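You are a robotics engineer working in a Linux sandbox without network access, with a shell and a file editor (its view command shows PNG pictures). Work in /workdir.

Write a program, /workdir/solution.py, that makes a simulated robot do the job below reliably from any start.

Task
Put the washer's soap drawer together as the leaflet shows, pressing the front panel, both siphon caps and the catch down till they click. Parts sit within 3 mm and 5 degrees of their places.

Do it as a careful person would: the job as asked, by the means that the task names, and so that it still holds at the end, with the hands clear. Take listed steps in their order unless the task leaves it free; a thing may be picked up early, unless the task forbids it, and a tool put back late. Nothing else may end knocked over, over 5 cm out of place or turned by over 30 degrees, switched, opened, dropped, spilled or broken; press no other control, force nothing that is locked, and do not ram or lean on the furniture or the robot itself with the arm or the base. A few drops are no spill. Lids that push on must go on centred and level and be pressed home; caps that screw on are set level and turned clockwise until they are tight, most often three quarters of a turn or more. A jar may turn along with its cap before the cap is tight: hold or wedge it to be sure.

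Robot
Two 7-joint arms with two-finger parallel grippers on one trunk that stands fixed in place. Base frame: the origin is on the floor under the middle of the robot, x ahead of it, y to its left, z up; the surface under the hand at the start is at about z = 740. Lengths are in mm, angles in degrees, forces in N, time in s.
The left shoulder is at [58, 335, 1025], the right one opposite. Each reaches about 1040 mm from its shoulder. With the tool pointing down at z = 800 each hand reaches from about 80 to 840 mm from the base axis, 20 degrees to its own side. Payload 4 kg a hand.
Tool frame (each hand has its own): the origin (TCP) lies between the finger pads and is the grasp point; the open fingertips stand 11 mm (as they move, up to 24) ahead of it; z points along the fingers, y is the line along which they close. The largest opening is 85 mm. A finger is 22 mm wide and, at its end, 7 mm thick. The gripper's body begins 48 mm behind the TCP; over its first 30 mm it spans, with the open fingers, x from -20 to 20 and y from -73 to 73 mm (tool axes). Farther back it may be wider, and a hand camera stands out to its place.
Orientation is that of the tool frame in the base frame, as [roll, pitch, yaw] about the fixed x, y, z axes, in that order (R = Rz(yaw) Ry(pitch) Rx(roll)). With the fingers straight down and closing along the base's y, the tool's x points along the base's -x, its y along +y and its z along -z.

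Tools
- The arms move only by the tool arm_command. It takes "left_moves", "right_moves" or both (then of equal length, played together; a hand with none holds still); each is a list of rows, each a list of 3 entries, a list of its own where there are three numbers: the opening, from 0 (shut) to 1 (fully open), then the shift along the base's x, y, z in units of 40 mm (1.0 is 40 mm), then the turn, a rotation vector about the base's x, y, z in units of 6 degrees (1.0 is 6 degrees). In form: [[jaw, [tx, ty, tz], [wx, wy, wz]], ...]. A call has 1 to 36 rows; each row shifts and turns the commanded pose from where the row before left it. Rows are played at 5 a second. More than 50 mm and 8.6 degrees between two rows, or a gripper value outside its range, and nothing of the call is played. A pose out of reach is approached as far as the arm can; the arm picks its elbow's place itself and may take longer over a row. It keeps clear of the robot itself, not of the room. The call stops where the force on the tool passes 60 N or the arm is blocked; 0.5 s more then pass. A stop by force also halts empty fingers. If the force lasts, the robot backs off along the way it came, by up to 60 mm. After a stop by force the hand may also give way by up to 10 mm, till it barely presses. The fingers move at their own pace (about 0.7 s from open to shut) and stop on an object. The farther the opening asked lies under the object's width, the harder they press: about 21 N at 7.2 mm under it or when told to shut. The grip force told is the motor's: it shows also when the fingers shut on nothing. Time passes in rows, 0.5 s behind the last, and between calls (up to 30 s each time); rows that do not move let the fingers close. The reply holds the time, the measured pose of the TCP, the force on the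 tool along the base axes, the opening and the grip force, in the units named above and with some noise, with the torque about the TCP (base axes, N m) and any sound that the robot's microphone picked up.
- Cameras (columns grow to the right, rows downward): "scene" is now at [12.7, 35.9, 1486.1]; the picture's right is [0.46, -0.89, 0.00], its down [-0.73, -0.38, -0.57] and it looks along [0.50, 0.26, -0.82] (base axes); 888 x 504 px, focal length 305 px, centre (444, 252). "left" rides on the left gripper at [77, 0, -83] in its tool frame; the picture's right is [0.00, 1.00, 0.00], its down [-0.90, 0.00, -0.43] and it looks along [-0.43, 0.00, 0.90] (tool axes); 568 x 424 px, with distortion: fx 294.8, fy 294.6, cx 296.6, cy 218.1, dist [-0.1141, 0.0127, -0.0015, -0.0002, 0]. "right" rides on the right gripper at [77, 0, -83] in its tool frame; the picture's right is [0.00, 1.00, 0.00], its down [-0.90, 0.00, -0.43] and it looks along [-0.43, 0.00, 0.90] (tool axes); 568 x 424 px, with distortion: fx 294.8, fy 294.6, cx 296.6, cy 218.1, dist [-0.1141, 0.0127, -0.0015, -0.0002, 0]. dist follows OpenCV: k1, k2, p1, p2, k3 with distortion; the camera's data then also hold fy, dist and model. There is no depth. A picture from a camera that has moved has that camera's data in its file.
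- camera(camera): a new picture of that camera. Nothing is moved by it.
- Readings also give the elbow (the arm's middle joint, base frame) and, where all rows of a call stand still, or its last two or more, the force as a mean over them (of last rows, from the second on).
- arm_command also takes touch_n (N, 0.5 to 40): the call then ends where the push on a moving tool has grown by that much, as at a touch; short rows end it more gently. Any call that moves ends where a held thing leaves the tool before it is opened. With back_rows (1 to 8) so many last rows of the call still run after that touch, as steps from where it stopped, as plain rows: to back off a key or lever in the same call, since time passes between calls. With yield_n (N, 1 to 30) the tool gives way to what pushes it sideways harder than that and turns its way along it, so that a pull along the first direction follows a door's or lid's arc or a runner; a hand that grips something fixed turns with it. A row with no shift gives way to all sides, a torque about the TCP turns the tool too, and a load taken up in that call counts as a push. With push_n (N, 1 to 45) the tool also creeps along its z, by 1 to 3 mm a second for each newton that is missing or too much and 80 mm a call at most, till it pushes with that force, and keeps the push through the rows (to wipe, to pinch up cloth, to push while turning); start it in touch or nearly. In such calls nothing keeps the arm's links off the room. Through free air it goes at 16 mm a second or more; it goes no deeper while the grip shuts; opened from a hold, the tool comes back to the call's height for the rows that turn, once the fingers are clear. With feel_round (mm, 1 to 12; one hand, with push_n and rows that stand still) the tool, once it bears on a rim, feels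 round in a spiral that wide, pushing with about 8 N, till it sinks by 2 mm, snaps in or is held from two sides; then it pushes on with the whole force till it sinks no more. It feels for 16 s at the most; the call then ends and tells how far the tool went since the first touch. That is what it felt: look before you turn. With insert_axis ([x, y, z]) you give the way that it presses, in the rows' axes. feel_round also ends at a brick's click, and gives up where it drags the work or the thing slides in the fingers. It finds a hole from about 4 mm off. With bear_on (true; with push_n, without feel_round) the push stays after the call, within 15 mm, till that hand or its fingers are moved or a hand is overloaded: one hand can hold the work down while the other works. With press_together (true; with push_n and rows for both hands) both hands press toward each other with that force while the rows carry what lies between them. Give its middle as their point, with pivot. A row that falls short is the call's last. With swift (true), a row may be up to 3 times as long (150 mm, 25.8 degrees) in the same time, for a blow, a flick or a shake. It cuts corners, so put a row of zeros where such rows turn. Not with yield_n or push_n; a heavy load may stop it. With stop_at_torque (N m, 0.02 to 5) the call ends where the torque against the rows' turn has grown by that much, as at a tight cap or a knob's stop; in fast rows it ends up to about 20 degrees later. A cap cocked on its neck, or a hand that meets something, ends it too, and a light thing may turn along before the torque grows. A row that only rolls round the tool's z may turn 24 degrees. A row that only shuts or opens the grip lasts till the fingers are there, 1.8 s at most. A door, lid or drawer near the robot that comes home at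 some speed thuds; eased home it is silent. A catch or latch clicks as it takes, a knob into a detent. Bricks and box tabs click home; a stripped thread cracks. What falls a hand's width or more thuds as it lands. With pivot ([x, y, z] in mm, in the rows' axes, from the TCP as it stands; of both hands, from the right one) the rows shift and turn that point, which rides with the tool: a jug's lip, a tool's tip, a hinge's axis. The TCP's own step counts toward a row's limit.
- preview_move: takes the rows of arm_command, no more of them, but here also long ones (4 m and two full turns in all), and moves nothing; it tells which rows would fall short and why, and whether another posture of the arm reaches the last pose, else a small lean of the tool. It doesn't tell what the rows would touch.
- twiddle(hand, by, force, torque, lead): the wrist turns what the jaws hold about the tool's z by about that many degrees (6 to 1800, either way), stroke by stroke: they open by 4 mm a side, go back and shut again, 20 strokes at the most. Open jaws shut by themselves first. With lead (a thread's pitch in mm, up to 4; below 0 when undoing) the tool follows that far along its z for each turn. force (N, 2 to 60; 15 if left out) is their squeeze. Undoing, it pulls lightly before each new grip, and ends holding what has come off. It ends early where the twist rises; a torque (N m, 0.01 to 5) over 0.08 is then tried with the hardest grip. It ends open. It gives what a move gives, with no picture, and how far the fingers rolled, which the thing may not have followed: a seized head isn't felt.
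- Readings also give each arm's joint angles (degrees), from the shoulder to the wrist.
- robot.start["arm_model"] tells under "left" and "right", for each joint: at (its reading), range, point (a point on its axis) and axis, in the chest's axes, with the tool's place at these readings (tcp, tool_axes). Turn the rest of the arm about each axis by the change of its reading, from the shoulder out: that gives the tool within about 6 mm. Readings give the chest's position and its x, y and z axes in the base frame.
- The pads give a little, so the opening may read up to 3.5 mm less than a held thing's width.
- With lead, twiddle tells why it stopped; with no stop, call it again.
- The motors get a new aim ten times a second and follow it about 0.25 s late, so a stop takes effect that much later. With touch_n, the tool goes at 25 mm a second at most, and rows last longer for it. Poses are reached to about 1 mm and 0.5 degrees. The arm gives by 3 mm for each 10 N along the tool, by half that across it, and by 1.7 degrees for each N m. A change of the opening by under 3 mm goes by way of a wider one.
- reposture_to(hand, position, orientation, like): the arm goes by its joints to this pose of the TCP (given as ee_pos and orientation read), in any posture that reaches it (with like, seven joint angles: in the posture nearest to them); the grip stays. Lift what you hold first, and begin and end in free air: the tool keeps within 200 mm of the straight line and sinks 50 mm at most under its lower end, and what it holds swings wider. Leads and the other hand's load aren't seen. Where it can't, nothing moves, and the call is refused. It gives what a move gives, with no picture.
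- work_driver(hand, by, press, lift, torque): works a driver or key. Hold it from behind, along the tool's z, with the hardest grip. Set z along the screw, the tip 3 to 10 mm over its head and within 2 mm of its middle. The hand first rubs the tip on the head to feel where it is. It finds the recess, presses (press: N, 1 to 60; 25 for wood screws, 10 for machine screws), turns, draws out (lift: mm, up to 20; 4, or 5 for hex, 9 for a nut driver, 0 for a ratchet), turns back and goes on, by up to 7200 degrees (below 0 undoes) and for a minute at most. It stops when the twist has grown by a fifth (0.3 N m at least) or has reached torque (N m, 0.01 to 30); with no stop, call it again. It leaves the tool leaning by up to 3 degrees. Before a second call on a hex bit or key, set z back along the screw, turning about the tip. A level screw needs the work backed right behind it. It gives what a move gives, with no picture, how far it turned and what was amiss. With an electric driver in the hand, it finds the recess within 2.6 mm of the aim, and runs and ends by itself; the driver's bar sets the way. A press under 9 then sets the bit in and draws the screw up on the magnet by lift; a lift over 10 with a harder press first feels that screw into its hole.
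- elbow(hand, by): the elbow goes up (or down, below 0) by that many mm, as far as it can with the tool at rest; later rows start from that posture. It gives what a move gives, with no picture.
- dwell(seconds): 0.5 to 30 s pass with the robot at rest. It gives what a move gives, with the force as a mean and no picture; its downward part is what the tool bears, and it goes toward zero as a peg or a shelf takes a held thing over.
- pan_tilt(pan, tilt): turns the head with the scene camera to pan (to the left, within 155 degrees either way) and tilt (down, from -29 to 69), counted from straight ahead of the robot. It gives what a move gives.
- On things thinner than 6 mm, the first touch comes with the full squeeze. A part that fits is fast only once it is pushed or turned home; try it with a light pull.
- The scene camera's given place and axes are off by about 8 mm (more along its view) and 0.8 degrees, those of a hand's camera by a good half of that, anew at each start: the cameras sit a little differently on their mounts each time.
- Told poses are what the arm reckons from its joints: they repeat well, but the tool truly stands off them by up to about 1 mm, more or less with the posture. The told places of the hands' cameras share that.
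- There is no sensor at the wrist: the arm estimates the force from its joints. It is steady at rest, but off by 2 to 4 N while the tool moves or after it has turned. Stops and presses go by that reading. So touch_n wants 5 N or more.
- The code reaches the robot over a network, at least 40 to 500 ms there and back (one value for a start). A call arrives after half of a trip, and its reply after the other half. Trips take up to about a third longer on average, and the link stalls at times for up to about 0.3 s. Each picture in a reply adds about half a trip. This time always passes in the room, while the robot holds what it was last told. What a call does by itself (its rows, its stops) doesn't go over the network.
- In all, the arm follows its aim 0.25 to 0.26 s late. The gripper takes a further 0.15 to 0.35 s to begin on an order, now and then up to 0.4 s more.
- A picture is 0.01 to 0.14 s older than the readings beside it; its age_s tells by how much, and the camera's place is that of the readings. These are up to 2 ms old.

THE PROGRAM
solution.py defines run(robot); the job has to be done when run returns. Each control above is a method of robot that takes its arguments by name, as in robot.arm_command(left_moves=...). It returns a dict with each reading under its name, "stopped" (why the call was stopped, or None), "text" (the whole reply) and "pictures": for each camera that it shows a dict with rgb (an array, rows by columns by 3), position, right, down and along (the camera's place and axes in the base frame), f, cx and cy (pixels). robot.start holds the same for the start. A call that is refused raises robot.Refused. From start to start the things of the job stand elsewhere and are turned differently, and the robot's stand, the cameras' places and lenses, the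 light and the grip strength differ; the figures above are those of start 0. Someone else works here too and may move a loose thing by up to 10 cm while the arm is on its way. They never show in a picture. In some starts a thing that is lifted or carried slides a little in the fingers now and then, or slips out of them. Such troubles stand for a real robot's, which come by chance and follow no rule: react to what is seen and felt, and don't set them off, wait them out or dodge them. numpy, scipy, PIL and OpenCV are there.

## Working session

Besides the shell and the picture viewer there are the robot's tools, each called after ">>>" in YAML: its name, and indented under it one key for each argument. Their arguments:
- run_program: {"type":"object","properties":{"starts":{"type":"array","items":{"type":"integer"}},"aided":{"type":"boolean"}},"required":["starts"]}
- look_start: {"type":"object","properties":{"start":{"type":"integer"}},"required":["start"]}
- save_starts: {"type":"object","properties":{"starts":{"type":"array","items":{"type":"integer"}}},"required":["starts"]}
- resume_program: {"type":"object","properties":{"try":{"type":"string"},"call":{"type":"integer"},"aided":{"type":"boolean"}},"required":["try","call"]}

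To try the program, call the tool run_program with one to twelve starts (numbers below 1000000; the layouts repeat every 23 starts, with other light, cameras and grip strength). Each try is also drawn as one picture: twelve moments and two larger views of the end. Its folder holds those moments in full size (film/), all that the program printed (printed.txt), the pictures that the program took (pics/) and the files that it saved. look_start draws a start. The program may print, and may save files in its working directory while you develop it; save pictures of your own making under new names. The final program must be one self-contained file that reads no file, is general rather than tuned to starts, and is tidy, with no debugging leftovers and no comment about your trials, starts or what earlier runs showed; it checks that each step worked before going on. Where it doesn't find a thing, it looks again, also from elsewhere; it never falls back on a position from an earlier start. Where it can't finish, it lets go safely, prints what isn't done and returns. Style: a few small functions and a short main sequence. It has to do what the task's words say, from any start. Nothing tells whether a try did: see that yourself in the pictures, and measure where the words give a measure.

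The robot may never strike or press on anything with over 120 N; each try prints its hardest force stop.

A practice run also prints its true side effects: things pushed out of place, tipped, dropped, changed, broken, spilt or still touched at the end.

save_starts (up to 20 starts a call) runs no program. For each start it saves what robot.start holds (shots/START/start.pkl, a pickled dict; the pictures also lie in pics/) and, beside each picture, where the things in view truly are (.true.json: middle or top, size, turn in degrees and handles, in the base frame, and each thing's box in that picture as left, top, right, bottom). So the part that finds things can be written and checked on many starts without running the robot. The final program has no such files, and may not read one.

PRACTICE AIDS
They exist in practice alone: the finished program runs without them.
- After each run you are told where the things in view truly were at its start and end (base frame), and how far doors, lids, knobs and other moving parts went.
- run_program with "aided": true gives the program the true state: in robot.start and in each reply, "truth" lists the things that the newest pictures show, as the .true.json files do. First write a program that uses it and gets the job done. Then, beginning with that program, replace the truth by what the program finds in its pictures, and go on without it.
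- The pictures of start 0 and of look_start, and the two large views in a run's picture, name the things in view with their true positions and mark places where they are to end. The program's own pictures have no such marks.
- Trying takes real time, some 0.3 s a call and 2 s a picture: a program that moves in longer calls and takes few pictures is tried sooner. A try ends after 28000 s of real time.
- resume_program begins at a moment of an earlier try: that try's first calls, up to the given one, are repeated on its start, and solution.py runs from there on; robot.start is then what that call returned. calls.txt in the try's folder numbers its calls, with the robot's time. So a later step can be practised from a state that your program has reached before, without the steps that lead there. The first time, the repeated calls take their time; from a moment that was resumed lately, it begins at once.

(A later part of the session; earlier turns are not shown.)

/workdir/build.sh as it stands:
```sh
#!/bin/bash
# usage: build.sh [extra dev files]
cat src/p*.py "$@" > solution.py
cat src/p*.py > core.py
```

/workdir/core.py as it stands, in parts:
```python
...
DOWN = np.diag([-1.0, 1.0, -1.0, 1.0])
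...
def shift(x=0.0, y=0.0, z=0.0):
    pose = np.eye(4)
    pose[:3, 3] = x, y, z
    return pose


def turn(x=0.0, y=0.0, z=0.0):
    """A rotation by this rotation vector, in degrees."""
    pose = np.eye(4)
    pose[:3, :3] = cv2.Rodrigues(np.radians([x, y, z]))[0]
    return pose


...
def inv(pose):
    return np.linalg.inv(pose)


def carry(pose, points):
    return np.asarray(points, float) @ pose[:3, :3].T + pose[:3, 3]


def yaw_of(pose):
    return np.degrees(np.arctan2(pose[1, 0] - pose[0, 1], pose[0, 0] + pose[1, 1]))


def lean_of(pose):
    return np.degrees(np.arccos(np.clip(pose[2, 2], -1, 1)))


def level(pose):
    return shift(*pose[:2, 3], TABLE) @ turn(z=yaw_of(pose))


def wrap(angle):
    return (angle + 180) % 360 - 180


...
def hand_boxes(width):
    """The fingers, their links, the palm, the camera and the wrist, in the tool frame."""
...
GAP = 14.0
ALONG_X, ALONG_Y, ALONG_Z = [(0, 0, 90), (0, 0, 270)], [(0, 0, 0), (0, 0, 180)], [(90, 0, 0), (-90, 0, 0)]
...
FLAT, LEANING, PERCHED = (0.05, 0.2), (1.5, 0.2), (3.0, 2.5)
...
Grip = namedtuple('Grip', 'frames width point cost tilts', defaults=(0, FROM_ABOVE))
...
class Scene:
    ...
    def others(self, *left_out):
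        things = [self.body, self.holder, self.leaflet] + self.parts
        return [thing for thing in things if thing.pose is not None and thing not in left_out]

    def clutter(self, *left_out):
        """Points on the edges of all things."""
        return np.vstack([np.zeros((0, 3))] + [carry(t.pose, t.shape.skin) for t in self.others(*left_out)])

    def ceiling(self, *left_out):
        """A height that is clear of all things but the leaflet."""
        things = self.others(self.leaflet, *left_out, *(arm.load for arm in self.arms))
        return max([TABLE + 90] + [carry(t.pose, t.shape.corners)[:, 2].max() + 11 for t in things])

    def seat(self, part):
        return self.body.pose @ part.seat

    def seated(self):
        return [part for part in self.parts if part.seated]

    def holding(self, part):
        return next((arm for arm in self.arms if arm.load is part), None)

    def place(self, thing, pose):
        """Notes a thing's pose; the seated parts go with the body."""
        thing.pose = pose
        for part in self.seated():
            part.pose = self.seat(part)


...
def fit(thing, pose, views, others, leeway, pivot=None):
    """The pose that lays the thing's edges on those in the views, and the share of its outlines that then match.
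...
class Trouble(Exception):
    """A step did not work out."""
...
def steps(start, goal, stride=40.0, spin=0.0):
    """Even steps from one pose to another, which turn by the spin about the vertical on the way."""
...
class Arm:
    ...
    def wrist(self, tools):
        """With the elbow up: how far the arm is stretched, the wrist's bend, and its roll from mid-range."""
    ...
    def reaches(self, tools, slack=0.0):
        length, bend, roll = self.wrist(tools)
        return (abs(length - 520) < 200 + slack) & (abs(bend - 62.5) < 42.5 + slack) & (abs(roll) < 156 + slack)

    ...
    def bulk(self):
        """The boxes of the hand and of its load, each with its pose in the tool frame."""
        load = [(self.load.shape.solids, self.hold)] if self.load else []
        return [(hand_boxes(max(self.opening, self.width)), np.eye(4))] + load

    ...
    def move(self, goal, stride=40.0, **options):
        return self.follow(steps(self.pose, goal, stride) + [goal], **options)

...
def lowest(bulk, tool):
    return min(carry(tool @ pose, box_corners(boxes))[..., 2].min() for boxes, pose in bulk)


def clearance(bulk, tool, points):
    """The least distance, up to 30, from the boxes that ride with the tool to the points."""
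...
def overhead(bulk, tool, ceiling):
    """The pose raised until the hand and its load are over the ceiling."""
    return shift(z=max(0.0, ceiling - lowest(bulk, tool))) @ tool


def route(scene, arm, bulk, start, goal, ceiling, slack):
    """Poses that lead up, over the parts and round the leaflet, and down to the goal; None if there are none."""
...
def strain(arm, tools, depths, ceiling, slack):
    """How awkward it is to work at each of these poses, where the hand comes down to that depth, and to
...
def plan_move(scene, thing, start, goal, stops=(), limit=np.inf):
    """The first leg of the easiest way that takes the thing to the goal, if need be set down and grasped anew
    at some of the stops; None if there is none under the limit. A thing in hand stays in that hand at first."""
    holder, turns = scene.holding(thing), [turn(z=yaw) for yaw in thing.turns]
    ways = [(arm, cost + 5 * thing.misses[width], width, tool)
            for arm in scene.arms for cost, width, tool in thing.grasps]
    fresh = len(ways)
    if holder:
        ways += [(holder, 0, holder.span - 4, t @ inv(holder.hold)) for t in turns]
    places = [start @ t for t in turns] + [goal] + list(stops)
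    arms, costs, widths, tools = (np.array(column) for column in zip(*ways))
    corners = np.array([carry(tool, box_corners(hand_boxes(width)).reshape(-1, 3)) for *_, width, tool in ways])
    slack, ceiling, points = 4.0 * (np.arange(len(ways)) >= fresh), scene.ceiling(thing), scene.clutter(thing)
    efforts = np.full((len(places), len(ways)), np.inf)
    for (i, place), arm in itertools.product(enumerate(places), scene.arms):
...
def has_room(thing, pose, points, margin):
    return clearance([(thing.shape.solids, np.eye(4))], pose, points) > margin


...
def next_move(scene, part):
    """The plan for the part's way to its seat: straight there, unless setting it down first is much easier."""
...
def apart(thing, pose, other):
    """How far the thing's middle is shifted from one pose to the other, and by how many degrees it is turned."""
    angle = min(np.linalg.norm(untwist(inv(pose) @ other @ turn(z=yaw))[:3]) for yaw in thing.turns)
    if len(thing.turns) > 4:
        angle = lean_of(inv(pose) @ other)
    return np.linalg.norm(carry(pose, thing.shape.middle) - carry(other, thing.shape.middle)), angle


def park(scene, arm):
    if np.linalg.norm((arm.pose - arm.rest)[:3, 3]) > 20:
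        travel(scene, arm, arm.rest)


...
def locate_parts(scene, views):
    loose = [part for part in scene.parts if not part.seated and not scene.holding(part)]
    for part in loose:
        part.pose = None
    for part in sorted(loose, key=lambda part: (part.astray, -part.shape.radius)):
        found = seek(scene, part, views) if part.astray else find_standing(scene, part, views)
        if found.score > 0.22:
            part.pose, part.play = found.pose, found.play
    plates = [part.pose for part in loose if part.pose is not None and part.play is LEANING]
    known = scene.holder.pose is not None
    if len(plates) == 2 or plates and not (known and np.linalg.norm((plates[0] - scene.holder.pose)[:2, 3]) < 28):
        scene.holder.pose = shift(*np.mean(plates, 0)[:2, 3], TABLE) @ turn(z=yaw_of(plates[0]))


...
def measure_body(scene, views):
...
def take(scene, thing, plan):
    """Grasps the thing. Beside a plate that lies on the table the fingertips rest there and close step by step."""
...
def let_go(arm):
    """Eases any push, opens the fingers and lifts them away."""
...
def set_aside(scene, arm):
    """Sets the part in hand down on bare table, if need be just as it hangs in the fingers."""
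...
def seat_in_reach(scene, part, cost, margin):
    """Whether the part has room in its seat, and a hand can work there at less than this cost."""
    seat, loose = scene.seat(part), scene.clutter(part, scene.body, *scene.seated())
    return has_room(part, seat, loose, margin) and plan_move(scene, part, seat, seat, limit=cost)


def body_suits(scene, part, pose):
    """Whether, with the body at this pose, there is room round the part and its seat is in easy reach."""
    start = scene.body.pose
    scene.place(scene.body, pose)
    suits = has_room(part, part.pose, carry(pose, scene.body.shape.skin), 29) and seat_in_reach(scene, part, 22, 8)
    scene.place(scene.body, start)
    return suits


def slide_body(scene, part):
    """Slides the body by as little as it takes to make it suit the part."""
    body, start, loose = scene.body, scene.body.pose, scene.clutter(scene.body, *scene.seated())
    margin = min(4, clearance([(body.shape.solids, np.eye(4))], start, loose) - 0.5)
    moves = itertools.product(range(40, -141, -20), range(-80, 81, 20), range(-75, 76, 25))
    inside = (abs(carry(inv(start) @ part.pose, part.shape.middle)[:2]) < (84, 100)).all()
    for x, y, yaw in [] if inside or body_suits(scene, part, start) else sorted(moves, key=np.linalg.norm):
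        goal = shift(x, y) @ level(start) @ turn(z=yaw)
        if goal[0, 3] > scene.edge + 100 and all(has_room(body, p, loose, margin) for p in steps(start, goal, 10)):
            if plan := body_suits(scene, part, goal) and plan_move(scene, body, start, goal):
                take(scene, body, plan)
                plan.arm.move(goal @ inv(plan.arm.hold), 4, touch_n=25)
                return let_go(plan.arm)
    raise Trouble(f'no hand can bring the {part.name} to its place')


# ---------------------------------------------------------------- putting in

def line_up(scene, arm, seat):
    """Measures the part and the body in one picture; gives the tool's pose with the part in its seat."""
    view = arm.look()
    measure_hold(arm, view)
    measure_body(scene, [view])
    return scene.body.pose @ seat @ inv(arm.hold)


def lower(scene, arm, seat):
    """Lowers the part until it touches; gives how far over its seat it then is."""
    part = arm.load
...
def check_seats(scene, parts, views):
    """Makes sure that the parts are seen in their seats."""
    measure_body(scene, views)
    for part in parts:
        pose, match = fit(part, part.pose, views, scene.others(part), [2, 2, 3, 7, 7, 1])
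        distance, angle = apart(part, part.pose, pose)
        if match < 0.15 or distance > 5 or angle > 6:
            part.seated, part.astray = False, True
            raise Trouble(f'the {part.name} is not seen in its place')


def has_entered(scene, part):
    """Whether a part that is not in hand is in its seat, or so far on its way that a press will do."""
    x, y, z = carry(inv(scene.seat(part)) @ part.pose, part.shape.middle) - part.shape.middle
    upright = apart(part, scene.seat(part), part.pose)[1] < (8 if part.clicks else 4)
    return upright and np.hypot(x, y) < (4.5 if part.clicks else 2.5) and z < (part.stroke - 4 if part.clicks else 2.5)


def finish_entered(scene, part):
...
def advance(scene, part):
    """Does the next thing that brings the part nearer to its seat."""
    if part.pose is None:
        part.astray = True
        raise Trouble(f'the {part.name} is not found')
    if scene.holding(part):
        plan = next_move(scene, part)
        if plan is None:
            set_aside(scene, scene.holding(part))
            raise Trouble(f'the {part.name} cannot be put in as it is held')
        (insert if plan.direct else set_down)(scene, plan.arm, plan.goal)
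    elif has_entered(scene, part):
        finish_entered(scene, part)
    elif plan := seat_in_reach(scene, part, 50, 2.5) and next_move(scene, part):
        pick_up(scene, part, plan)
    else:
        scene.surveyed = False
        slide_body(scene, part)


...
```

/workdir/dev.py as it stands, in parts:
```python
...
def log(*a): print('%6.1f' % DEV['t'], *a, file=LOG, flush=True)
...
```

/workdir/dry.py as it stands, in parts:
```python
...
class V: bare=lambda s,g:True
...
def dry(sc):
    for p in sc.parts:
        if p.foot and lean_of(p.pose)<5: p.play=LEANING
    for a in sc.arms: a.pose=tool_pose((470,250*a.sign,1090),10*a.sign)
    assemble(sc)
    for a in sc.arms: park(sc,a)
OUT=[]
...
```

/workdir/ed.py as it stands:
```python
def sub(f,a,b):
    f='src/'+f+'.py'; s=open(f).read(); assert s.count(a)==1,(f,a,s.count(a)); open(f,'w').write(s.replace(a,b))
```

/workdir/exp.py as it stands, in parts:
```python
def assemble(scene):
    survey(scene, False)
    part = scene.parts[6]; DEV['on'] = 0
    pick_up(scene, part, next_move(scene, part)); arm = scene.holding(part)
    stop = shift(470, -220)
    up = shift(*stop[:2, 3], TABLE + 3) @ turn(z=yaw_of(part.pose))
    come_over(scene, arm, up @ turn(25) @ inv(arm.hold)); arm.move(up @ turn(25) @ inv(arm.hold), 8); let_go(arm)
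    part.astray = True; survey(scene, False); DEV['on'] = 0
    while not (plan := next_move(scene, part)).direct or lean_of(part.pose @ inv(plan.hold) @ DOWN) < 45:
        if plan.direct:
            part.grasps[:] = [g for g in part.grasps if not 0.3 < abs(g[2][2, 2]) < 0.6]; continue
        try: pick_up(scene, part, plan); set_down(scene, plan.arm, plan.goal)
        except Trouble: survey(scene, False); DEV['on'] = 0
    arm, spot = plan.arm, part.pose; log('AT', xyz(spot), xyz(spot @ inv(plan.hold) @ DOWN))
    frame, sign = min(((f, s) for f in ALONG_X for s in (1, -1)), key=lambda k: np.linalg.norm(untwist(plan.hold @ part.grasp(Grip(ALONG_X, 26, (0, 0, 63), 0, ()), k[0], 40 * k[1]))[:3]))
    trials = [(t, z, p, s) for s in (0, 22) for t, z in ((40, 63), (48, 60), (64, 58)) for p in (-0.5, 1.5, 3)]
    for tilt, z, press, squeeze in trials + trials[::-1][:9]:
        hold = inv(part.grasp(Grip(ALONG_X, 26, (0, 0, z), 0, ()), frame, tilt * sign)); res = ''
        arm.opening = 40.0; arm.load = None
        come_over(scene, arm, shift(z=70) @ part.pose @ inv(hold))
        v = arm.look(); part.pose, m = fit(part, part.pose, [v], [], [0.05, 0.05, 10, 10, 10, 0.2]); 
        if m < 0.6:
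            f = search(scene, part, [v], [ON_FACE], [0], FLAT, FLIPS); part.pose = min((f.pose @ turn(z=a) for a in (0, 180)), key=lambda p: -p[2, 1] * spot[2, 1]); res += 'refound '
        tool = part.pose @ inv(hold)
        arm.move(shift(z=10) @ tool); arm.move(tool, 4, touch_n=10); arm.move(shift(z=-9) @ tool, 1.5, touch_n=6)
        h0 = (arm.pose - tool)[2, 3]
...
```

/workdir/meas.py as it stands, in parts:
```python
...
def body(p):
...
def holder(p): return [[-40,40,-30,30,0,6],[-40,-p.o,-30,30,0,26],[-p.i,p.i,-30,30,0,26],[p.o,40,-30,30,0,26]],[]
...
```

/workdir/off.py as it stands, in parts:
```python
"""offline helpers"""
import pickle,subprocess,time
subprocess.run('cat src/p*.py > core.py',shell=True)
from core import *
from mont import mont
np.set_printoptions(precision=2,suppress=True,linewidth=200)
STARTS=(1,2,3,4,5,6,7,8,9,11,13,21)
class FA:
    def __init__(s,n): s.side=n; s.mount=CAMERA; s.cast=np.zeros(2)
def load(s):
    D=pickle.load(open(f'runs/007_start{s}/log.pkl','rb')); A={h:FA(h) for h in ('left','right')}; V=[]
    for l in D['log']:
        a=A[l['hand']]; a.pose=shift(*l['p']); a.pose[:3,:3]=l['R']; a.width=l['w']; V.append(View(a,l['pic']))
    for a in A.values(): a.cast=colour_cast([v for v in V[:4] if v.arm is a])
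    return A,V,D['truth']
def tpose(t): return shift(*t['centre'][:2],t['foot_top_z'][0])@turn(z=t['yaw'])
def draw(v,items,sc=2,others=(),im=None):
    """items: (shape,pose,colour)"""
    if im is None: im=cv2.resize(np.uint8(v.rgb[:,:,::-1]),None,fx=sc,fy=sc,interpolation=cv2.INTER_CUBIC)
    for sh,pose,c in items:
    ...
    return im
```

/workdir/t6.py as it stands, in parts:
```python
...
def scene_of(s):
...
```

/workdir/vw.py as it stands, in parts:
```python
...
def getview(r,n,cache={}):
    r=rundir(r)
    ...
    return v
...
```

View /workdir/v/a.png

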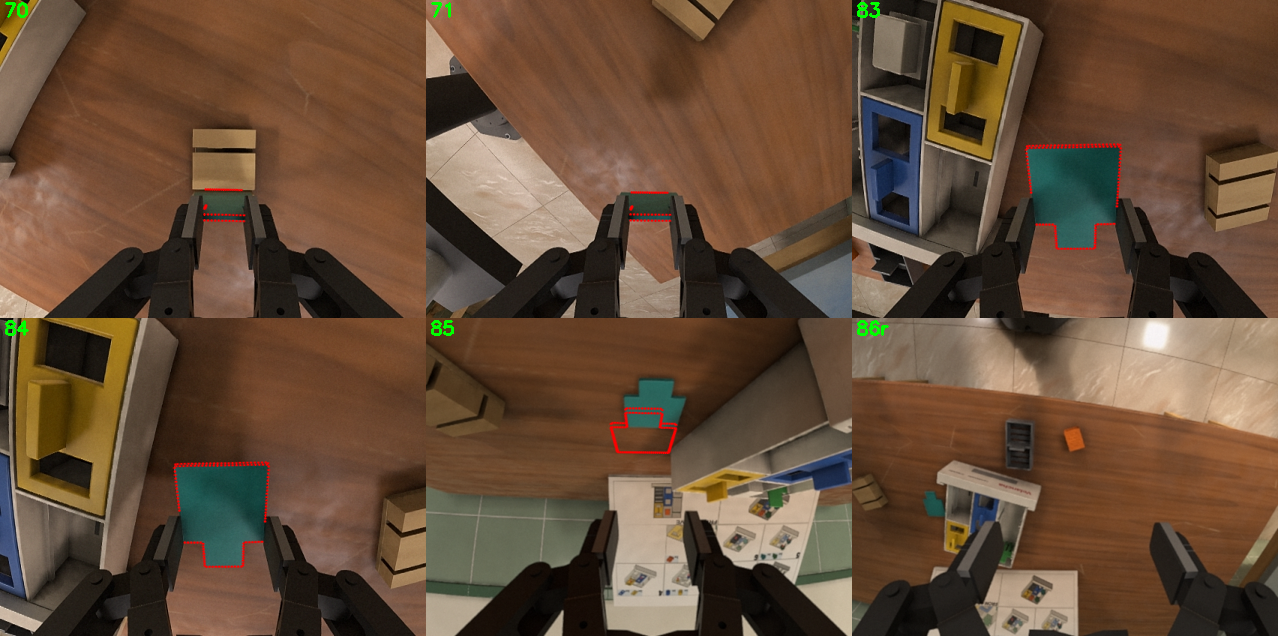

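```bash
cd /workdir && ./build.sh && cat > t36.py <<'E'
from dry import *
import vw, core
r='042_start145'
def build(n_others,n_held,name):
    f=[f for f in vw.getview(r,n_others).fits if f['name']==name][-1]
    sc=Scene(vw.R); T={t.name:t for t in sc.parts+[sc.body,sc.holder,sc.leaflet]}
    for nm,p in f['others']: T[nm].pose=p
    part=T[name]; part.pose=f['pose']; sc.edge=400
    for p in sc.parts: p.seated=p.pose is not None and p is not part and np.allclose(p.pose,sc.seat(p),atol=1)
    for a in sc.arms: a.pose=a.rest
    sc.views=[V()]; sc.surveyed=True
    if n_held:
        v=vw.getview(r,n_held); a=[a for a in sc.arms if a.side==v.arm.side][0]; a.pose=v.tool; a.load=part; a.span=v.width; part.pose=v.fits[-1]['pose']; a.hold=inv(a.pose)@part.pose
    return sc,part
if __name__=='__main__':
  sc,part=build(69,70,'liquid gate'); print('holder',sc.holder.pose[:2,3],'leaflet',sc.leaflet.pose[:2,3])
  def why(sc,part):
    a=sc.holding(part)
    for yaw in (0,180):
        tool=sc.seat(part)@turn(z=yaw)@inv(a.hold); c=sc.ceiling(part); hb=[(hand_boxes(a.span-4+GAP),np.eye(4))]
        print(yaw,'wrist',np.round(a.wrist(tool)),'strain',strain(a,tool[None],np.array([lowest(hb,tool)]),c,4),'clear',[ (t.name,round(clearance(hb,tool,carry(t.pose,t.shape.skin)),1)) for t in sc.others(part) if clearance(hb,tool,carry(t.pose,t.shape.skin))<25], 'route',route(sc,a,a.bulk(),a.pose,tool,c,4) is not None)
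    p=next_move(sc,part); print(p and (p.cost,p.direct))
  why(sc,part)
  sc,part=build(53,0,'powder comb'); print('holder',sc.holder.pose[:2,3])
  p=next_move(sc,part); print(p.cost,p.width,p.arm.side,p.direct, lean_of(part.pose@inv(p.hold)@DOWN))
  s=sc.seat(part); p=plan_move(sc,part,s,s);print('seat only',p.cost,p.width,p.arm.side,lean_of(s@inv(p.hold)@DOWN))
E
python t36.py; for r in runs/0[23]*; do [ -f $r/log.txt ] && grep -E "PLAN (powder comb|liquid gate) pick" $r/log.txt | head -2 | awk -v r=${r#runs/} '{split(r,a,"start"); if ($9>50 && a[2]>30) print r, a[2]%23, $3,$6,$7,$9,$11,$12}'; done | tail -30
```

```text
holder [736.19 -67.36] leaflet [902.91  95.27]
0 wrist [881. 112. 136.] strain [inf] clear [('drawer body', np.float64(5.4)), ('blue grille', np.float64(8.1))] route False
180 wrist [715.  69. -59.] strain [16.72] clear [('drawer body', np.float64(5.3)), ('blue grille', np.float64(7.8))] route False
None
holder [ 698.56 -242.34]
78.81033793803866 4 right True 56.0685990397668
seat only 21.746763766154658 26 left 16.051701244921418
031_start122 7 powder right w4 71 56 56
```

```bash
cd /workdir && cat > t37.py <<'E'
"""robustness of the plans to a hold that is turned about the closing axis"""
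from dry import *
import dry as D, core
_ins=core.insert
def insert(scene,arm,goal):
    part=arm.load; hold=arm.hold; bad=[]
    if not part.foot and len(sys.argv)>1 and sys.argv[1]=='p': return _ins(scene,arm,goal)
    for a in (-10,-5,5,10):
        arm.hold=shift(z=15)@turn(y=a)@shift(z=-15)@hold; part.pose=arm.pose@arm.hold
        if plan_move(scene,part,part.pose,scene.seat(part)) is None: bad.append(a)
    arm.hold=hold; part.pose=arm.pose@hold
    if bad: OUT.append('BAD%s@%d'%(bad,arm.wrist(overhead(arm.bulk(),goal@inv(hold),scene.ceiling(part)))[0]))
    _ins(scene,arm,goal)
core.insert=insert
_nm=core.next_move
def nm(sc,part):
    p=_nm(sc,part)
    if p and not sc.holding(part) and p.cost>40: OUT.append('c%d'%p.cost)
    return p
core.next_move=nm
for s in range(23):
    sc=scene_of(s); OUT.clear()
    try: dry(sc)
    except (Trouble,SystemError) as e: OUT.append('TROUBLE '+str(e))
    print(s,' '.join(o for i,o in enumerate(OUT) if o[:2] in('BA','TR','db','!r') or o[0]=='c' or (i+1<len(OUT) and OUT[i+1][:3]=='BAD') or OUT[i-1][0]=='c').replace(', ',','),flush=True)
E
time timeout 500 python t37.py; grep -n "def scene_of" -A22 t6.py | cut -c1-200
```

```text
0 pcoR16/26 BAD[5,10]@714
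1 dboL16/3 fpaL0/20 BAD[5,10]@706 pcoR24/26 BAD[5,10]@715 c46 lgaR40/26 BAD[10]@714
2 fpaL0/20 BAD[5,10]@706 c43 ycaR0/20>0 c49 ygrR0/6>0 tsiL8/4 BAD[10]@687
3 fpaL16/20 BAD[-10]@715 tsiR8/28 BAD[5,10]@725
4 
5 c46 pcoR40/26 BAD[10]@702 lgaR24/26 BAD[10]@700
6 c61 ygrR56/6 lgaR16/26 BAD[10]@710
7 ygrL16/6 BAD[10]@698 c78 pcoR56/4 BAD[-10,10]@710 lgaR24/26 BAD[5,10]@724 rcaL16/30 BAD[10]@696
8 dboL16/3 fpaL16/20 BAD[10]@685 pcoR8/26 BAD[5,10]@716 lgaR24/26 BAD[5,10]@718 tsiR24/28 BAD[10]@690
9 pcoR16/26 BAD[5,10]@709 rcaL16/30 BAD[5,10]@718
10 fpaL24/20 BAD[-10]@705 bcaL8/20 BAD[10]@696 ygrR16/30 BAD[5,10]@708 tsiR16/4 BAD[10]@686
11 
12 fpaL0/20 BAD[5,10]@713 pcoR16/26 BAD[10]@717 lgaR16/4 BAD[5,10]@714
13 fpaL8/20 BAD[5,10]@717 ycaR16/20 BAD[10]@689
14 
15 c80 fpaL0/20>0 c44 fpaL40/20 BAD[5,10]@724 tsiR16/4 BAD[5,10]@722
16 fpaL0/20 BAD[-10,-5]@720 tsiR8/4 BAD[10]@704
17 lgaR8/26 BAD[5,10]@719
18 dboL0/3 fpaL8/20 BAD[-10,-5]@707 pcoR8/26 BAD[10]@697 lgaR24/26 BAD[10]@699 tsiR24/28 BAD[10]@691
19 fpaL0/20 BAD[10]@694 pcoR32/26 BAD[10]@703 c54 lgaR48/26 BAD[10]@706
20 c47 pcoL24/4 lgaR24/26 BAD[-10]@709
21 c57 fpaL0/20>0 bcaR24/20 BAD[-10,-5]@542 ygrR0/30 BAD[5,10]@724
22 fpaL8/20 BAD[5,10]@720 ycaR16/20 BAD[10]@692 ygrR16/6 BAD[5,10]@716
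6:def scene_of(s):
7-    T={}
8-    for f in glob.glob(f'shots/{s}/pics/*.true.json'):
9-        j=json.load(open(f))
10-        for t in (j if isinstance(j,list) else j.get('things',[])): T[t['name']]=t
11-    if s in STARTS: T.update(pickle.load(open(f'runs/007_start{s}/log.pkl','rb'))['truth'])
12-    sc=Scene(R)
13-    for t in sc.parts+[sc.body,sc.holder]:
14-        n=TN.get(t.name,t.name)
15-        if n in T: t.pose=tpose(T[n])@turn(z=90*(t is sc.holder))
16-    b=sc.body.pose[:2,3]; L=LEAF.get(s,(max(b[0]+190,850),b[1],-90)); sc.leaflet.pose=shift(L[0],L[1],TABLE)@turn(z=L[2])
17-    return sc
18-if __name__=='__main__':
19-  for s in range(23):
20-    sc=scene_of(s); o=''; t0=time.time()
21-    for p in sc.parts:
22-        if p.pose is None: o+='  ?    '; continue
23-        c=choose(sc,p,sc.seats(p))
24-        if c: o+=' %s%02d/%02d '%(c[0].side[0],round(lean_of(p.pose@inv(c[2])@DOWN)),c[1])
25-        else:
26-            can=lambda P:''.join(a.side[0] for a in sc.arms if any(choose(sc,p,[q],start=q,arms=[a]) for q in P))
27-            o+=' X%-2s/%-2s '%(can([p.pose]),can(sc.seats(p)[:1]))
28-        p.seated=True; sc.place(sc.body,sc.body.pose)
real	2m15.522s
user	2m14.212s
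sys	0m0.949s
```

```bash
cd /workdir; cat > t38.py <<'E'
from vw import *
import glob,re
rows=[]
for r in sorted(glob.glob('runs/03[0-2]_*')+glob.glob('runs/039_*')+glob.glob('runs/042_*')):
    try: D=pickle.load(open(r+'/views.pkl','rb'))
    except Exception: continue
    for n,d in enumerate(D):
        for f in d['fits']:
            if list(f['leeway'])==[2,2,3,7,7,1]:
                dist,ang=apart(TH[f['name']],f['start'],f['pose'])
                if f['match']<0.3 or dist>2.5 or ang>3: rows.append((r[5:],n,f['name'],round(f['match'],2),round(dist,1),round(ang,1)))
                else: rows.append(None)
print(len(rows)); [print(*x) for x in rows if x]
E
python t38.py; python vw.py 042_start145 1 3 134,100,434,400 54 55 60r 60 69 70r
```

```text
606
030_start102 86 powder comb 0.24 0.8 0.3
030_start102 86 tablet sieve 0.68 2.6 1.0
030_start102 87 powder comb 0.24 0.8 0.3
030_start102 87 tablet sieve 0.68 2.6 1.0
030_start102 88 powder comb 0.24 0.8 0.3
030_start102 88 tablet sieve 0.68 2.6 1.0
030_start104 60 powder comb 0.99 2.5 1.1
030_start104 68 liquid gate 1.0 3.8 0.7
030_start105 86 powder comb 0.29 1.2 0.6
030_start105 87 powder comb 0.29 1.2 0.6
030_start105 88 powder comb 0.29 1.2 0.6
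030_start107 87 powder comb 0.23 0.8 1.1
030_start107 113 powder comb 0.28 0.8 0.3
030_start107 114 powder comb 0.28 0.8 0.3
030_start107 115 powder comb 0.28 0.8 0.3
030_start108 60 powder comb 0.24 0.7 0.4
030_start108 86 tablet sieve 0.55 3.1 3.6
030_start108 87 tablet sieve 0.55 3.1 3.6
030_start108 88 tablet sieve 0.55 3.1 3.6
031_start115 86 tablet sieve 0.81 2.5 1.1
031_start115 87 tablet sieve 0.81 2.5 1.1
031_start115 88 tablet sieve 0.81 2.5 1.1
031_start118 60 powder comb 0.26 0.1 0.4
031_start119 60 powder comb 0.27 1.0 1.2
031_start121 60 powder comb 0.29 1.2 0.6
031_start121 87 powder comb 0.34 2.2 3.1
031_start121 87 tablet sieve 0.79 3.2 2.1
031_start121 88 powder comb 0.34 2.2 3.1
031_start121 88 tablet sieve 0.79 3.2 2.1
031_start121 89 powder comb 0.34 2.2 3.1
031_start121 89 tablet sieve 0.79 3.2 2.1
031_start122 91 tablet sieve 0.73 4.1 2.2
031_start122 92 tablet sieve 0.73 4.1 2.2
031_start122 93 tablet sieve 0.73 4.1 2.2
031_start123 75 powder comb 0.16 0.5 0.2
031_start126 60 powder comb 0.23 0.8 0.2
031_start133 66 powder comb 0.27 1.0 0.3
031_start133 82 tablet sieve 0.87 4.5 1.3
031_start133 92 powder comb 0.3 0.8 1.9
031_start133 93 powder comb 0.3 0.8 1.9
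031_start133 94 powder comb 0.3 0.8 1.9
032_start118 66 powder comb 0.29 0.7 0.3
032_start123 80 powder comb 0.18 1.1 1.0
032_start125 77 tablet sieve 0.9 3.1 2.6
032_start125 87 powder comb 0.27 0.7 0.3
032_start125 88 powder comb 0.27 0.7 0.3
032_start125 89 powder comb 0.27 0.7 0.3
032_start127 87 powder comb 1.0 2.9 0.8
032_start127 95 liquid gate 0.98 2.6 0.1
032_start128 93 tablet sieve 0.88 3.4 1.2
032_start128 103 powder comb 0.28 0.6 1.1
032_start128 104 powder comb 0.28 0.6 1.1
032_start128 105 powder comb 0.28 0.6 1.1
032_start130 71 powder comb 0.29 0.7 0.4
032_start131 60 powder comb 0.29 0.5 0.3
032_start134 83 liquid gate 1.0 2.7 0.3
032_start135 77 tablet sieve 0.93 3.0 1.2
032_start135 87 tablet sieve 0.76 3.5 2.0
032_start135 88 tablet sieve 0.76 3.5 2.0
032_start135 89 tablet sieve 0.76 3.5 2.0
032_start136 110 powder comb 0.29 0.4 0.4
032_start136 111 powder comb 0.29 0.4 0.4
032_start136 112 powder comb 0.29 0.4 0.4
039_start5 77 liquid gate 0.0 0.0 0.0
042_start145 60 powder comb 0.98 6.0 1.1
042_start146 66 powder comb 0.2 0.9 0.9
```

View /workdir/v/a.png

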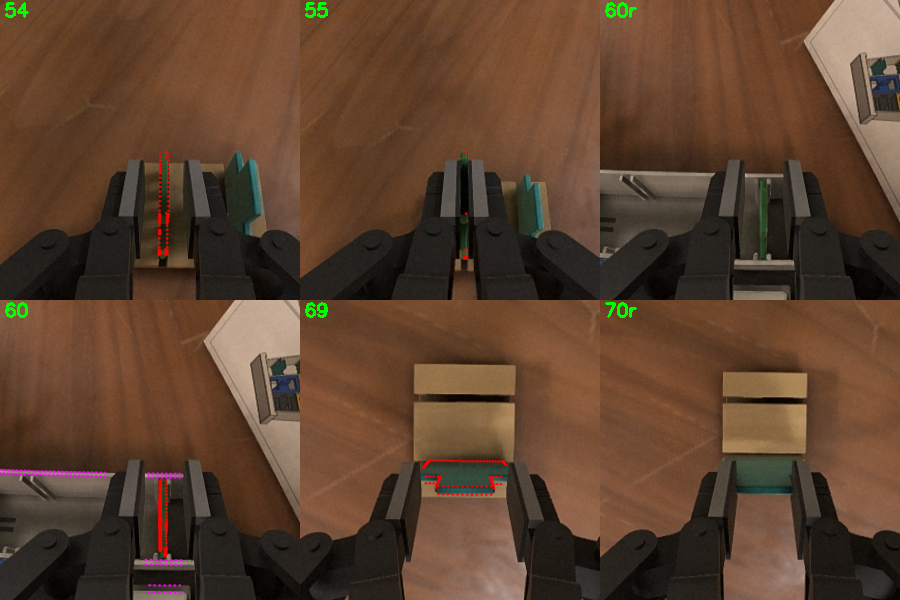

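```bash
cd /workdir && python - <<'E'
from ed import sub
sub('p6_steps','''def park(scene, arm):''','''def in_body(scene, part):
    return (abs(carry(inv(scene.body.pose) @ part.pose, part.shape.middle)) < (84, 100, 100)).all()


def in_holder(scene, part):
    """Whether the part was last found standing in the holder."""
    return part.play is LEANING and not in_body(scene, part)


def park(scene, arm):''')
sub('p6_steps','''    plates = [part.pose for part in loose if part.pose is not None and part.play is LEANING]
''','''    plates = [part.pose for part in loose if part.pose is not None and in_holder(scene, part)]
''')
sub('p6_steps','''    """Whether, with the body at this pose, there is room round the part and its seat is in easy reach."""
    start = scene.body.pose
    scene.place(scene.body, pose)
    suits = has_room(part, part.pose, carry(pose, scene.body.shape.skin), 29) and seat_in_reach(scene, part, 22, 8)
    scene.place(scene.body, start)
    return suits
''','''    """Whether, with the body at this pose, there is room round the part and its seat is in easy reach.
    A plate from the holder would not stand on the table, so it has to get there at one go."""
    start, one_go = scene.body.pose, in_holder(scene, part) or scene.holding(part)
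    scene.place(scene.body, pose)
    suits = (has_room(part, part.pose, carry(pose, scene.body.shape.skin), 29)
             and seat_in_reach(scene, part, 45 if one_go else 22, 8)
             and (not one_go or plan_move(scene, part, part.pose, scene.seat(part), limit=45)))
    scene.place(scene.body, start)
    return suits
''')
sub('p6_steps','''    """Slides the body by as little as it takes to make it suit the part."""
''','''    """Slides the body by as little as it takes to make it suit the part; gives False where no slide helps."""
''')
sub('p6_steps','''    inside = (abs(carry(inv(start) @ part.pose, part.shape.middle)[:2]) < (84, 100)).all()
    for x, y, yaw in [] if inside or body_suits(scene, part, start) else sorted(moves, key=np.linalg.norm):
''','''    if in_body(scene, part) or body_suits(scene, part, start):
        return False
    for x, y, yaw in sorted(moves, key=np.linalg.norm):
''')
sub('p6_steps','''                take(scene, body, plan)
                plan.arm.move(goal @ inv(plan.arm.hold), 4, touch_n=25)
                return let_go(plan.arm)
    raise Trouble(f'no hand can bring the {part.name} to its place')
''','''                take(scene, body, plan)
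                plan.arm.move(goal @ inv(plan.arm.hold), 4, touch_n=25)
                let_go(plan.arm)
                scene.surveyed = False
                return True
    return False
''')
sub('p6_steps','''    if scene.holding(part):
        plan = next_move(scene, part)
        if plan is None:
            set_aside(scene, scene.holding(part))
            raise Trouble(f'the {part.name} cannot be put in as it is held')
        (insert if plan.direct else set_down)(scene, plan.arm, plan.goal)
    elif has_entered(scene, part):
        finish_entered(scene, part)
    elif plan := seat_in_reach(scene, part, 50, 2.5) and next_move(scene, part):
        pick_up(scene, part, plan)
    else:
        scene.surveyed = False
        slide_body(scene, part)
''','''    arm = scene.holding(part)
    if not arm and has_entered(scene, part):
        return finish_entered(scene, part)
    plan = (arm or seat_in_reach(scene, part, 50, 2.5)) and next_move(scene, part)
    if (not plan or in_holder(scene, part) and plan.cost > 60) and slide_body(scene, part):
        return
    if not plan:
        if arm:
            set_aside(scene, arm)
        raise Trouble(f'no hand can bring the {part.name} to its place')
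    if arm:
        (insert if plan.direct else set_down)(scene, arm, plan.goal)
    else:
        pick_up(scene, part, plan)
''')
sub('p6_steps','''        pose, match = fit(part, part.pose, views, scene.others(part), [2, 2, 3, 7, 7, 1])
        distance, angle = apart(part, part.pose, pose)
        if match < 0.15 or distance > 5 or angle > 6:
''','''        pose, match = fit(part, part.pose, views, scene.others(part), [1, 1, 1, 2, 2, 1])
        moved, better = fit(part, part.pose, views, scene.others(part), [2, 2, 3, 7, 7, 1])
        distance, angle = apart(part, part.pose, moved if better > match + 0.1 else pose)
        if max(match, better) < 0.15 or distance > 5 or angle > 6:
''')
sub('p6_steps','''    measure_body(scene, [view])
    return scene.body.pose @ seat @ inv(arm.hold)
''','''    measure_body(scene, [view])
    tool = scene.body.pose @ seat @ inv(arm.hold)
    if not arm.reaches(shift(z=arm.load.stroke) @ tool, 14):
        raise Trouble(f'the {arm.load.name} has turned in the fingers')
    return tool
''')
sub('p5_plan','''            for arm in scene.arms for cost, width, tool in thing.grasps]
''','''            for arm in scene.arms if arm.load in (None, thing) for cost, width, tool in thing.grasps]
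''')
E
./build.sh; cat > t39.py <<'E'
"""held plates that are turned about the closing axis: does the body slide help?"""
from dry import *
import core
ANG=float(sys.argv[1])
_pu=core.pick_up
def pick_up(scene,part,plan):
    _pu(scene,part,plan); arm=plan.arm
    if part.foot and lean_of(part.pose)<5: arm.hold=shift(z=15)@turn(y=ANG)@shift(z=-15)@arm.hold; part.pose=arm.pose@arm.hold
core.pick_up=pick_up
_sb=core.slide_body
def sb(sc,p):
    t=time.time(); a=sc.body.pose; r=_sb(sc,p); OUT.append('SLIDE(%s %s %d %ds)'%(r,(sc.body.pose-a)[:2,3].round(),wrap(yaw_of(sc.body.pose)-yaw_of(a)),time.time()-t)); return r
core.slide_body=sb
for s in map(int,sys.argv[2:]):
    sc=scene_of(s); OUT.clear()
    try: dry(sc)
    except (Trouble,SystemError) as e: OUT.append('TROUBLE '+str(e))
    print(s,' '.join(o for o in OUT if o[:2] in('SL','TR','db','!r','pc','lg')),flush=True)
E
time timeout 200 python t39.py 0 7 19 1 8; time timeout 360 python t39.py 7 0 1 7 8 9 12 17
```

```text
7 dboL8/3 SLIDE(True [-40.   0.] -25 3s) pcoR24/4 lgaR16/4
19 pcoR32/26 lgaR48/26
1 dboL16/3 SLIDE(True [  0. -20.] 0 0s) pcoR24/26 lgaR40/26
8 dboL16/3 SLIDE(True [  0. -20.] 50 0s) pcoR8/26 lgaR24/26
0 pcoR16/26 dboL0/3 SLIDE(True [0. 0.] 25 0s) lgaR0/26
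1 dboL16/3 SLIDE(True [  0. -20.] 0 0s) pcoR24/26 SLIDE(False [0. 0.] 0 29s) TROUBLE Looking again: no hand can bring the powder comb to its place
7 dboL8/3 SLIDE(True [-40.   0.] -25 4s) pcoR24/4 dboL16/3 SLIDE(True [  0. -20.] -25 0s) lgaR16/4 dboL8/3 SLIDE(True [-20. -20.] 25 0s)
8 dboL16/3 SLIDE(True [  0. -20.] 50 1s) pcoR8/26 SLIDE(False [0. 0.] 0 18s) TROUBLE Looking again: no hand can bring the powder comb to its place
9 pcoR16/26 dboL0/3 SLIDE(True [-20.   0.] 0 0s) lgaR16/26
12 pcoR16/26 SLIDE(False [0. 0.] 0 11s) TROUBLE Looking again: no hand can bring the powder comb to its place
17 pcoR0/26 lgaR8/26 dboL0/3 SLIDE(True [-20.   0.] 0 0s)
real	0m20.991s
user	0m20.979s
sys	0m0.134s

real	1m42.962s
user	1m43.018s
sys	0m0.096s
```

```bash
cd /workdir && cat > t40.py <<'E'
from dry import *
import core
_pu=core.pick_up
def pick_up(scene,part,plan):
    _pu(scene,part,plan); arm=plan.arm
    if part.foot: arm.hold=shift(z=15)@turn(y=7)@shift(z=-15)@arm.hold; part.pose=arm.pose@arm.hold
core.pick_up=pick_up
_sb=core.slide_body
def sb(sc,part):
    if not sc.holding(part): return _sb(sc,part)
    body=sc.body; start=body.pose; loose=sc.clutter(body,*sc.seated()); margin=min(4,clearance([(body.shape.solids,np.eye(4))],start,loose)-.5); C=Counter()
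    print('self plan',plan_move(sc,body,start,start) is not None,'margin',margin)
    for x,y,yaw in itertools.product(range(40,-141,-20),range(-80,81,40),range(-75,76,25)):
        goal=shift(x,y)@level(start)@turn(z=yaw)
        if not(goal[0,3]>sc.edge+100 and all(has_room(body,p,loose,margin) for p in steps(start,goal,10))): C['room']+=1
        elif not body_suits(sc,part,goal): C['suit']+=1
        elif not plan_move(sc,body,start,goal): C['plan']+=1
        else: C['ok']+=1
    print(C)
    for c,w,t in body.grasps:
        tool=start@t; a=sc.arms[0]; hb=[(hand_boxes(w+GAP),np.eye(4))]
        if a.reaches(tool): print(' ',t[:3,3].round(),round(lean_of(tool@DOWN)),[(o.name,round(clearance(hb,tool,carry(o.pose,o.shape.skin)),1)) for o in sc.others() if clearance(hb,tool,carry(o.pose,o.shape.skin))<1.6])
    raise SystemError('x')
core.slide_body=sb
for s in (12,8):
    sc=scene_of(s)
    try: dry(sc)
    except SystemError: pass
E
timeout 300 python t40.py | sed 's/np.float64//g' | cut -c1-150 | awk 'NR<50'
```

```text
self plan False margin 4
Counter({'room': 235, 'suit': 72, 'plan': 43})
  [-28.  -6.  76.] 24 [('blue grille', (-2.4))]
  [-28.  -4.  76.] 16 [('blue grille', (-2.4))]
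  [-28.  -4.  76.] 16 [('blue grille', (-2.4))]
  [-28.  -6.  76.] 24 [('blue grille', (-2.4))]
  [-28.  -8.  76.] 32 [('blue grille', (-2.4))]
  [-28. -10.  75.] 40 [('blue grille', (-2.4))]
  [-28. -11.  74.] 48 [('blue grille', (-2.8))]
  [-28. -13.  72.] 56 [('blue grille', (-5.9))]
  [-28. -14.  70.] 64 [('front panel', (-6.9)), ('blue grille', (-7.1))]
self plan False margin 4
Counter({'room': 163, 'suit': 116, 'plan': 71})
  [-28.   2.  75.] 8 [('blue grille', (-2.4))]
  [-28.   4.  76.] 16 [('blue grille', (-2.4))]
  [-28.   6.  76.] 24 [('blue grille', (-2.4))]
  [-28.   8.  76.] 32 [('blue grille', (-2.4))]
  [-28.  10.  75.] 40 [('blue grille', (-2.4))]
  [-28.  11.  74.] 48 [('blue grille', (-2.4))]
  [-28.  13.  72.] 56 [('blue grille', (-2.4))]
  [-28.  14.  70.] 64 [('blue grille', (-2.4)), ('powder comb', (-8.8))]
  [-28.   6.  76.] 24 [('blue grille', (-2.4))]
  [-28.   4.  76.] 16 [('blue grille', (-2.4))]
  [-28.   2.  75.] 8 [('blue grille', (-2.4))]
```

```bash
cd /workdir && python - <<'E'
from ed import sub
sub('p2_things','''Grip(ALONG_X, 3, (-82.5, 19, 51))])''','''Grip(ALONG_X, 3, (-82.5, 19, 51)),
                                 Grip(ALONG_X, 3, (82.5, -45, 51), 20), Grip(ALONG_Y, 3, (-55, 98.5, 51), 20)])''')
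E
./build.sh; timeout 200 python t39.py 0 7 1 8 18; timeout 360 python t39.py 7 1 7 8 12
```

```text
7 dboR0/3 SLIDE(True [  0. -40.] 25 3s) pcoR24/26 lgaR8/26
1 dboL0/3 SLIDE(True [  0. -20.] 0 0s) pcoR24/26 lgaR40/26
8 dboL16/3 SLIDE(True [  0. -20.] 50 0s) pcoR8/26 lgaR24/26
18 dboL0/3 SLIDE(True [0. 0.] 50 0s) pcoR8/26 lgaR24/26
1 dboL0/3 SLIDE(True [  0. -20.] 0 0s) pcoR24/26 dboL0/3 SLIDE(True [  0. -20.] 0 0s) lgaR40/26
7 dboR0/3 SLIDE(True [  0. -40.] 25 3s) pcoR24/26 dboL0/3 SLIDE(True [  0. -20.] 25 0s) lgaR8/26
8 dboL16/3 SLIDE(True [  0. -20.] 50 1s) pcoR8/26 dboL0/3 SLIDE(True [-20.  -0.] -25 0s) lgaR16/26 dboL0/3 SLIDE(True [  0. -20.] -25 0s)
12 pcoR16/26 dboL0/3 SLIDE(True [  0. -20.] 0 0s) lgaR24/26 dboL0/3 SLIDE(True [-20.   0.] 0 0s)
```

```bash
cd /workdir && cat > inj4.py <<'E'
# pretends once for each plate that its seat is out of reach as it is held (aided runs only)
WHERE = (0, 1); ONCE = set(); BLOCK = {}
_nm4 = next_move
def next_move(scene, part):
    if part.foot and scene.holding(part) and part.name not in ONCE:
        ONCE.add(part.name); BLOCK['pose'] = scene.body.pose; log('INJECTED no plan', part.name); return None
    return _nm4(scene, part)
_bs4 = body_suits
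def body_suits(scene, part, pose):
    return False if 'pose' in BLOCK and np.allclose(pose[:2], BLOCK['pose'][:2], atol=0.1) else _bs4(scene, part, pose)
_take4 = take
def take(scene, thing, plan):
    if thing is scene.body: log('PLAN body', plan.arm.side, inv(plan.hold)[:3, 3].round())
    return _take4(scene, thing, plan)
E
./build.sh dev.py inj4.py
```

```text
(no output)
```

>>> run_program:
  starts: [12,8,7,1]
  aided: true

```text
start 12: the program ran to its end; ended at 655 s after 332 calls; force stops 0; side effects: none; picture: runs/043_start12/film.png
truly, at the start (base frame, mm): soap drawer body middle [687.0, -17.0, 771.0], turned 177.0 degrees; blue grille middle [583.0, 166.0, 753.0], turned -169.0 degrees; yellow grille middle [528.0, -281.0, 753.0], turned 168.0 degrees; tablet sieve middle [526.0, -99.0, 762.0], turned -18.0 degrees; liquid gate middle [715.0, -232.0, 781.0], turned -103.0 degrees; powder comb middle [754.0, -241.0, 781.0], turned -103.0 degrees; blue siphon cap middle [704.0, 172.0, 758.0], turned -86.0 degrees; yellow siphon cap middle [659.0, -192.0, 758.0], turned -109.0 degrees; release catch middle [475.0, 74.0, 751.0], turned 4.0 degrees; drawer front panel middle [601.0, 313.0, 773.0], turned 163.0 degrees; small pine holder middle [734.0, -236.0, 753.0], turned -13.0 degrees
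truly, at the end (base frame, mm): soap drawer body middle [692.0, -36.0, 771.0], turned 177.0 degrees; blue grille middle [694.0, 3.0, 801.0], turned 177.0 degrees; yellow grille middle [636.0, -84.0, 801.0], turned 178.0 degrees; tablet sieve middle [639.0, 16.0, 796.0], turned -3.0 degrees; powder comb middle [744.0, -104.0, 779.0], turned -2.0 degrees; blue siphon cap middle [694.0, 2.0, 766.0], turned 46.0 degrees; yellow siphon cap middle [635.0, -83.0, 766.0], turned -84.0 degrees; release catch middle [690.0, -98.0, 797.0], turned -3.0 degrees; drawer front panel middle [697.0, 69.0, 774.0], turned 177.0 degrees
Looking again: the powder comb slipped out of the fingers

start 8: the program ran to its end; ended at 707 s after 319 calls; force stops 0; side effects: none; picture: runs/043_start8/film.png
truly, at the start (base frame, mm): soap drawer body middle [707.0, 103.0, 771.0], turned 92.0 degrees; blue grille middle [509.0, 136.0, 753.0], turned 20.0 degrees; yellow grille middle [494.0, -94.0, 753.0], turned -110.0 degrees; tablet sieve middle [798.0, -184.0, 762.0], turned 141.0 degrees; liquid gate middle [618.0, -79.0, 781.0], turned -96.0 degrees; powder comb middle [657.0, -83.0, 781.0], turned -96.0 degrees; blue siphon cap middle [741.0, 250.0, 758.0], turned 29.0 degrees; yellow siphon cap middle [793.0, -35.0, 758.0], turned -79.0 degrees; release catch middle [532.0, 276.0, 751.0], turned -80.0 degrees; drawer front panel middle [554.0, 388.0, 773.0], turned 153.0 degrees; small pine holder middle [638.0, -81.0, 753.0], turned -6.0 degrees
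truly, at the end (base frame, mm): soap drawer body middle [744.0, 82.0, 771.0], turned 142.0 degrees; blue grille middle [767.0, 111.0, 801.0], turned -38.0 degrees; yellow grille middle [670.0, 76.0, 801.0], turned -38.0 degrees; tablet sieve middle [731.0, 154.0, 796.0], turned 142.0 degrees; liquid gate middle [805.0, 72.0, 779.0], turned -38.0 degrees; powder comb middle [747.0, -4.0, 779.0], turned -38.0 degrees; release catch middle [706.0, 33.0, 797.0], turned -38.0 degrees; drawer front panel middle [809.0, 164.0, 774.0], turned 142.0 degrees

start 7: the program ran to its end; ended at 657 s after 316 calls; force stops 0; side effects: none; picture: runs/043_start7/film.png
truly, at the start (base frame, mm): soap drawer body middle [716.0, 71.0, 771.0], turned -100.0 degrees; blue grille middle [587.0, 274.0, 753.0], turned -7.0 degrees; yellow grille middle [531.0, -5.0, 753.0], turned 83.0 degrees; tablet sieve middle [529.0, 141.0, 762.0], turned 91.0 degrees; liquid gate middle [680.0, -249.0, 781.0], turned -69.0 degrees; powder comb middle [717.0, -234.0, 781.0], turned -69.0 degrees; blue siphon cap middle [719.0, 256.0, 758.0], turned -68.0 degrees; yellow siphon cap middle [662.0, -102.0, 758.0], turned 96.0 degrees; release catch middle [503.0, 247.0, 751.0], turned -65.0 degrees; drawer front panel middle [690.0, 368.0, 773.0], turned 1.0 degrees; small pine holder middle [699.0, -242.0, 753.0], turned 21.0 degrees
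truly, at the end (base frame, mm): soap drawer body middle [723.0, 28.0, 771.0], turned -77.0 degrees; blue grille middle [686.0, 19.0, 801.0], turned 103.0 degrees; yellow grille middle [784.0, -14.0, 801.0], turned 103.0 degrees; tablet sieve middle [688.0, -36.0, 796.0], turned -77.0 degrees; liquid gate middle [681.0, 74.0, 779.0], turned -77.0 degrees; powder comb middle [774.0, 97.0, 779.0], turned -77.0 degrees; blue siphon cap middle [686.0, 19.0, 766.0], turned -119.0 degrees; release catch middle [783.0, 42.0, 797.0], turned -77.0 degrees; drawer front panel middle [621.0, 4.0, 774.0], turned -77.0 degrees

start 1: the program ran to its end; ended at 686 s after 320 calls; force stops 0; side effects: none; picture: runs/043_start1/film.png
truly, at the start (base frame, mm): soap drawer body middle [697.0, 112.0, 771.0], turned 170.0 degrees; blue grille middle [526.0, 209.0, 753.0], turned 161.0 degrees; yellow grille middle [521.0, -55.0, 753.0], turned -30.0 degrees; tablet sieve middle [523.0, -166.0, 762.0], turned 107.0 degrees; liquid gate middle [672.0, -154.0, 781.0], turned -100.0 degrees; powder comb middle [712.0, -160.0, 781.0], turned -100.0 degrees; blue siphon cap middle [769.0, 295.0, 758.0], turned -82.0 degrees; yellow siphon cap middle [817.0, -41.0, 758.0], turned -80.0 degrees; release catch middle [633.0, 265.0, 751.0], turned 103.0 degrees; drawer front panel middle [653.0, 405.0, 773.0], turned -39.0 degrees; small pine holder middle [692.0, -157.0, 753.0], turned -10.0 degrees
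truly, at the end (base frame, mm): soap drawer body middle [720.0, 69.0, 771.0], turned 170.0 degrees; blue grille middle [727.0, 106.0, 801.0], turned 170.0 degrees; yellow grille middle [658.0, 29.0, 801.0], turned -10.0 degrees; tablet sieve middle [674.0, 126.0, 796.0], turned 170.0 degrees; liquid gate middle [780.0, 89.0, 779.0], turned -10.0 degrees; powder comb middle [763.0, -5.0, 779.0], turned -10.0 degrees; release catch middle [710.0, 8.0, 797.0], turned 170.0 degrees; drawer front panel middle [738.0, 172.0, 774.0], turned 170.0 degrees
```

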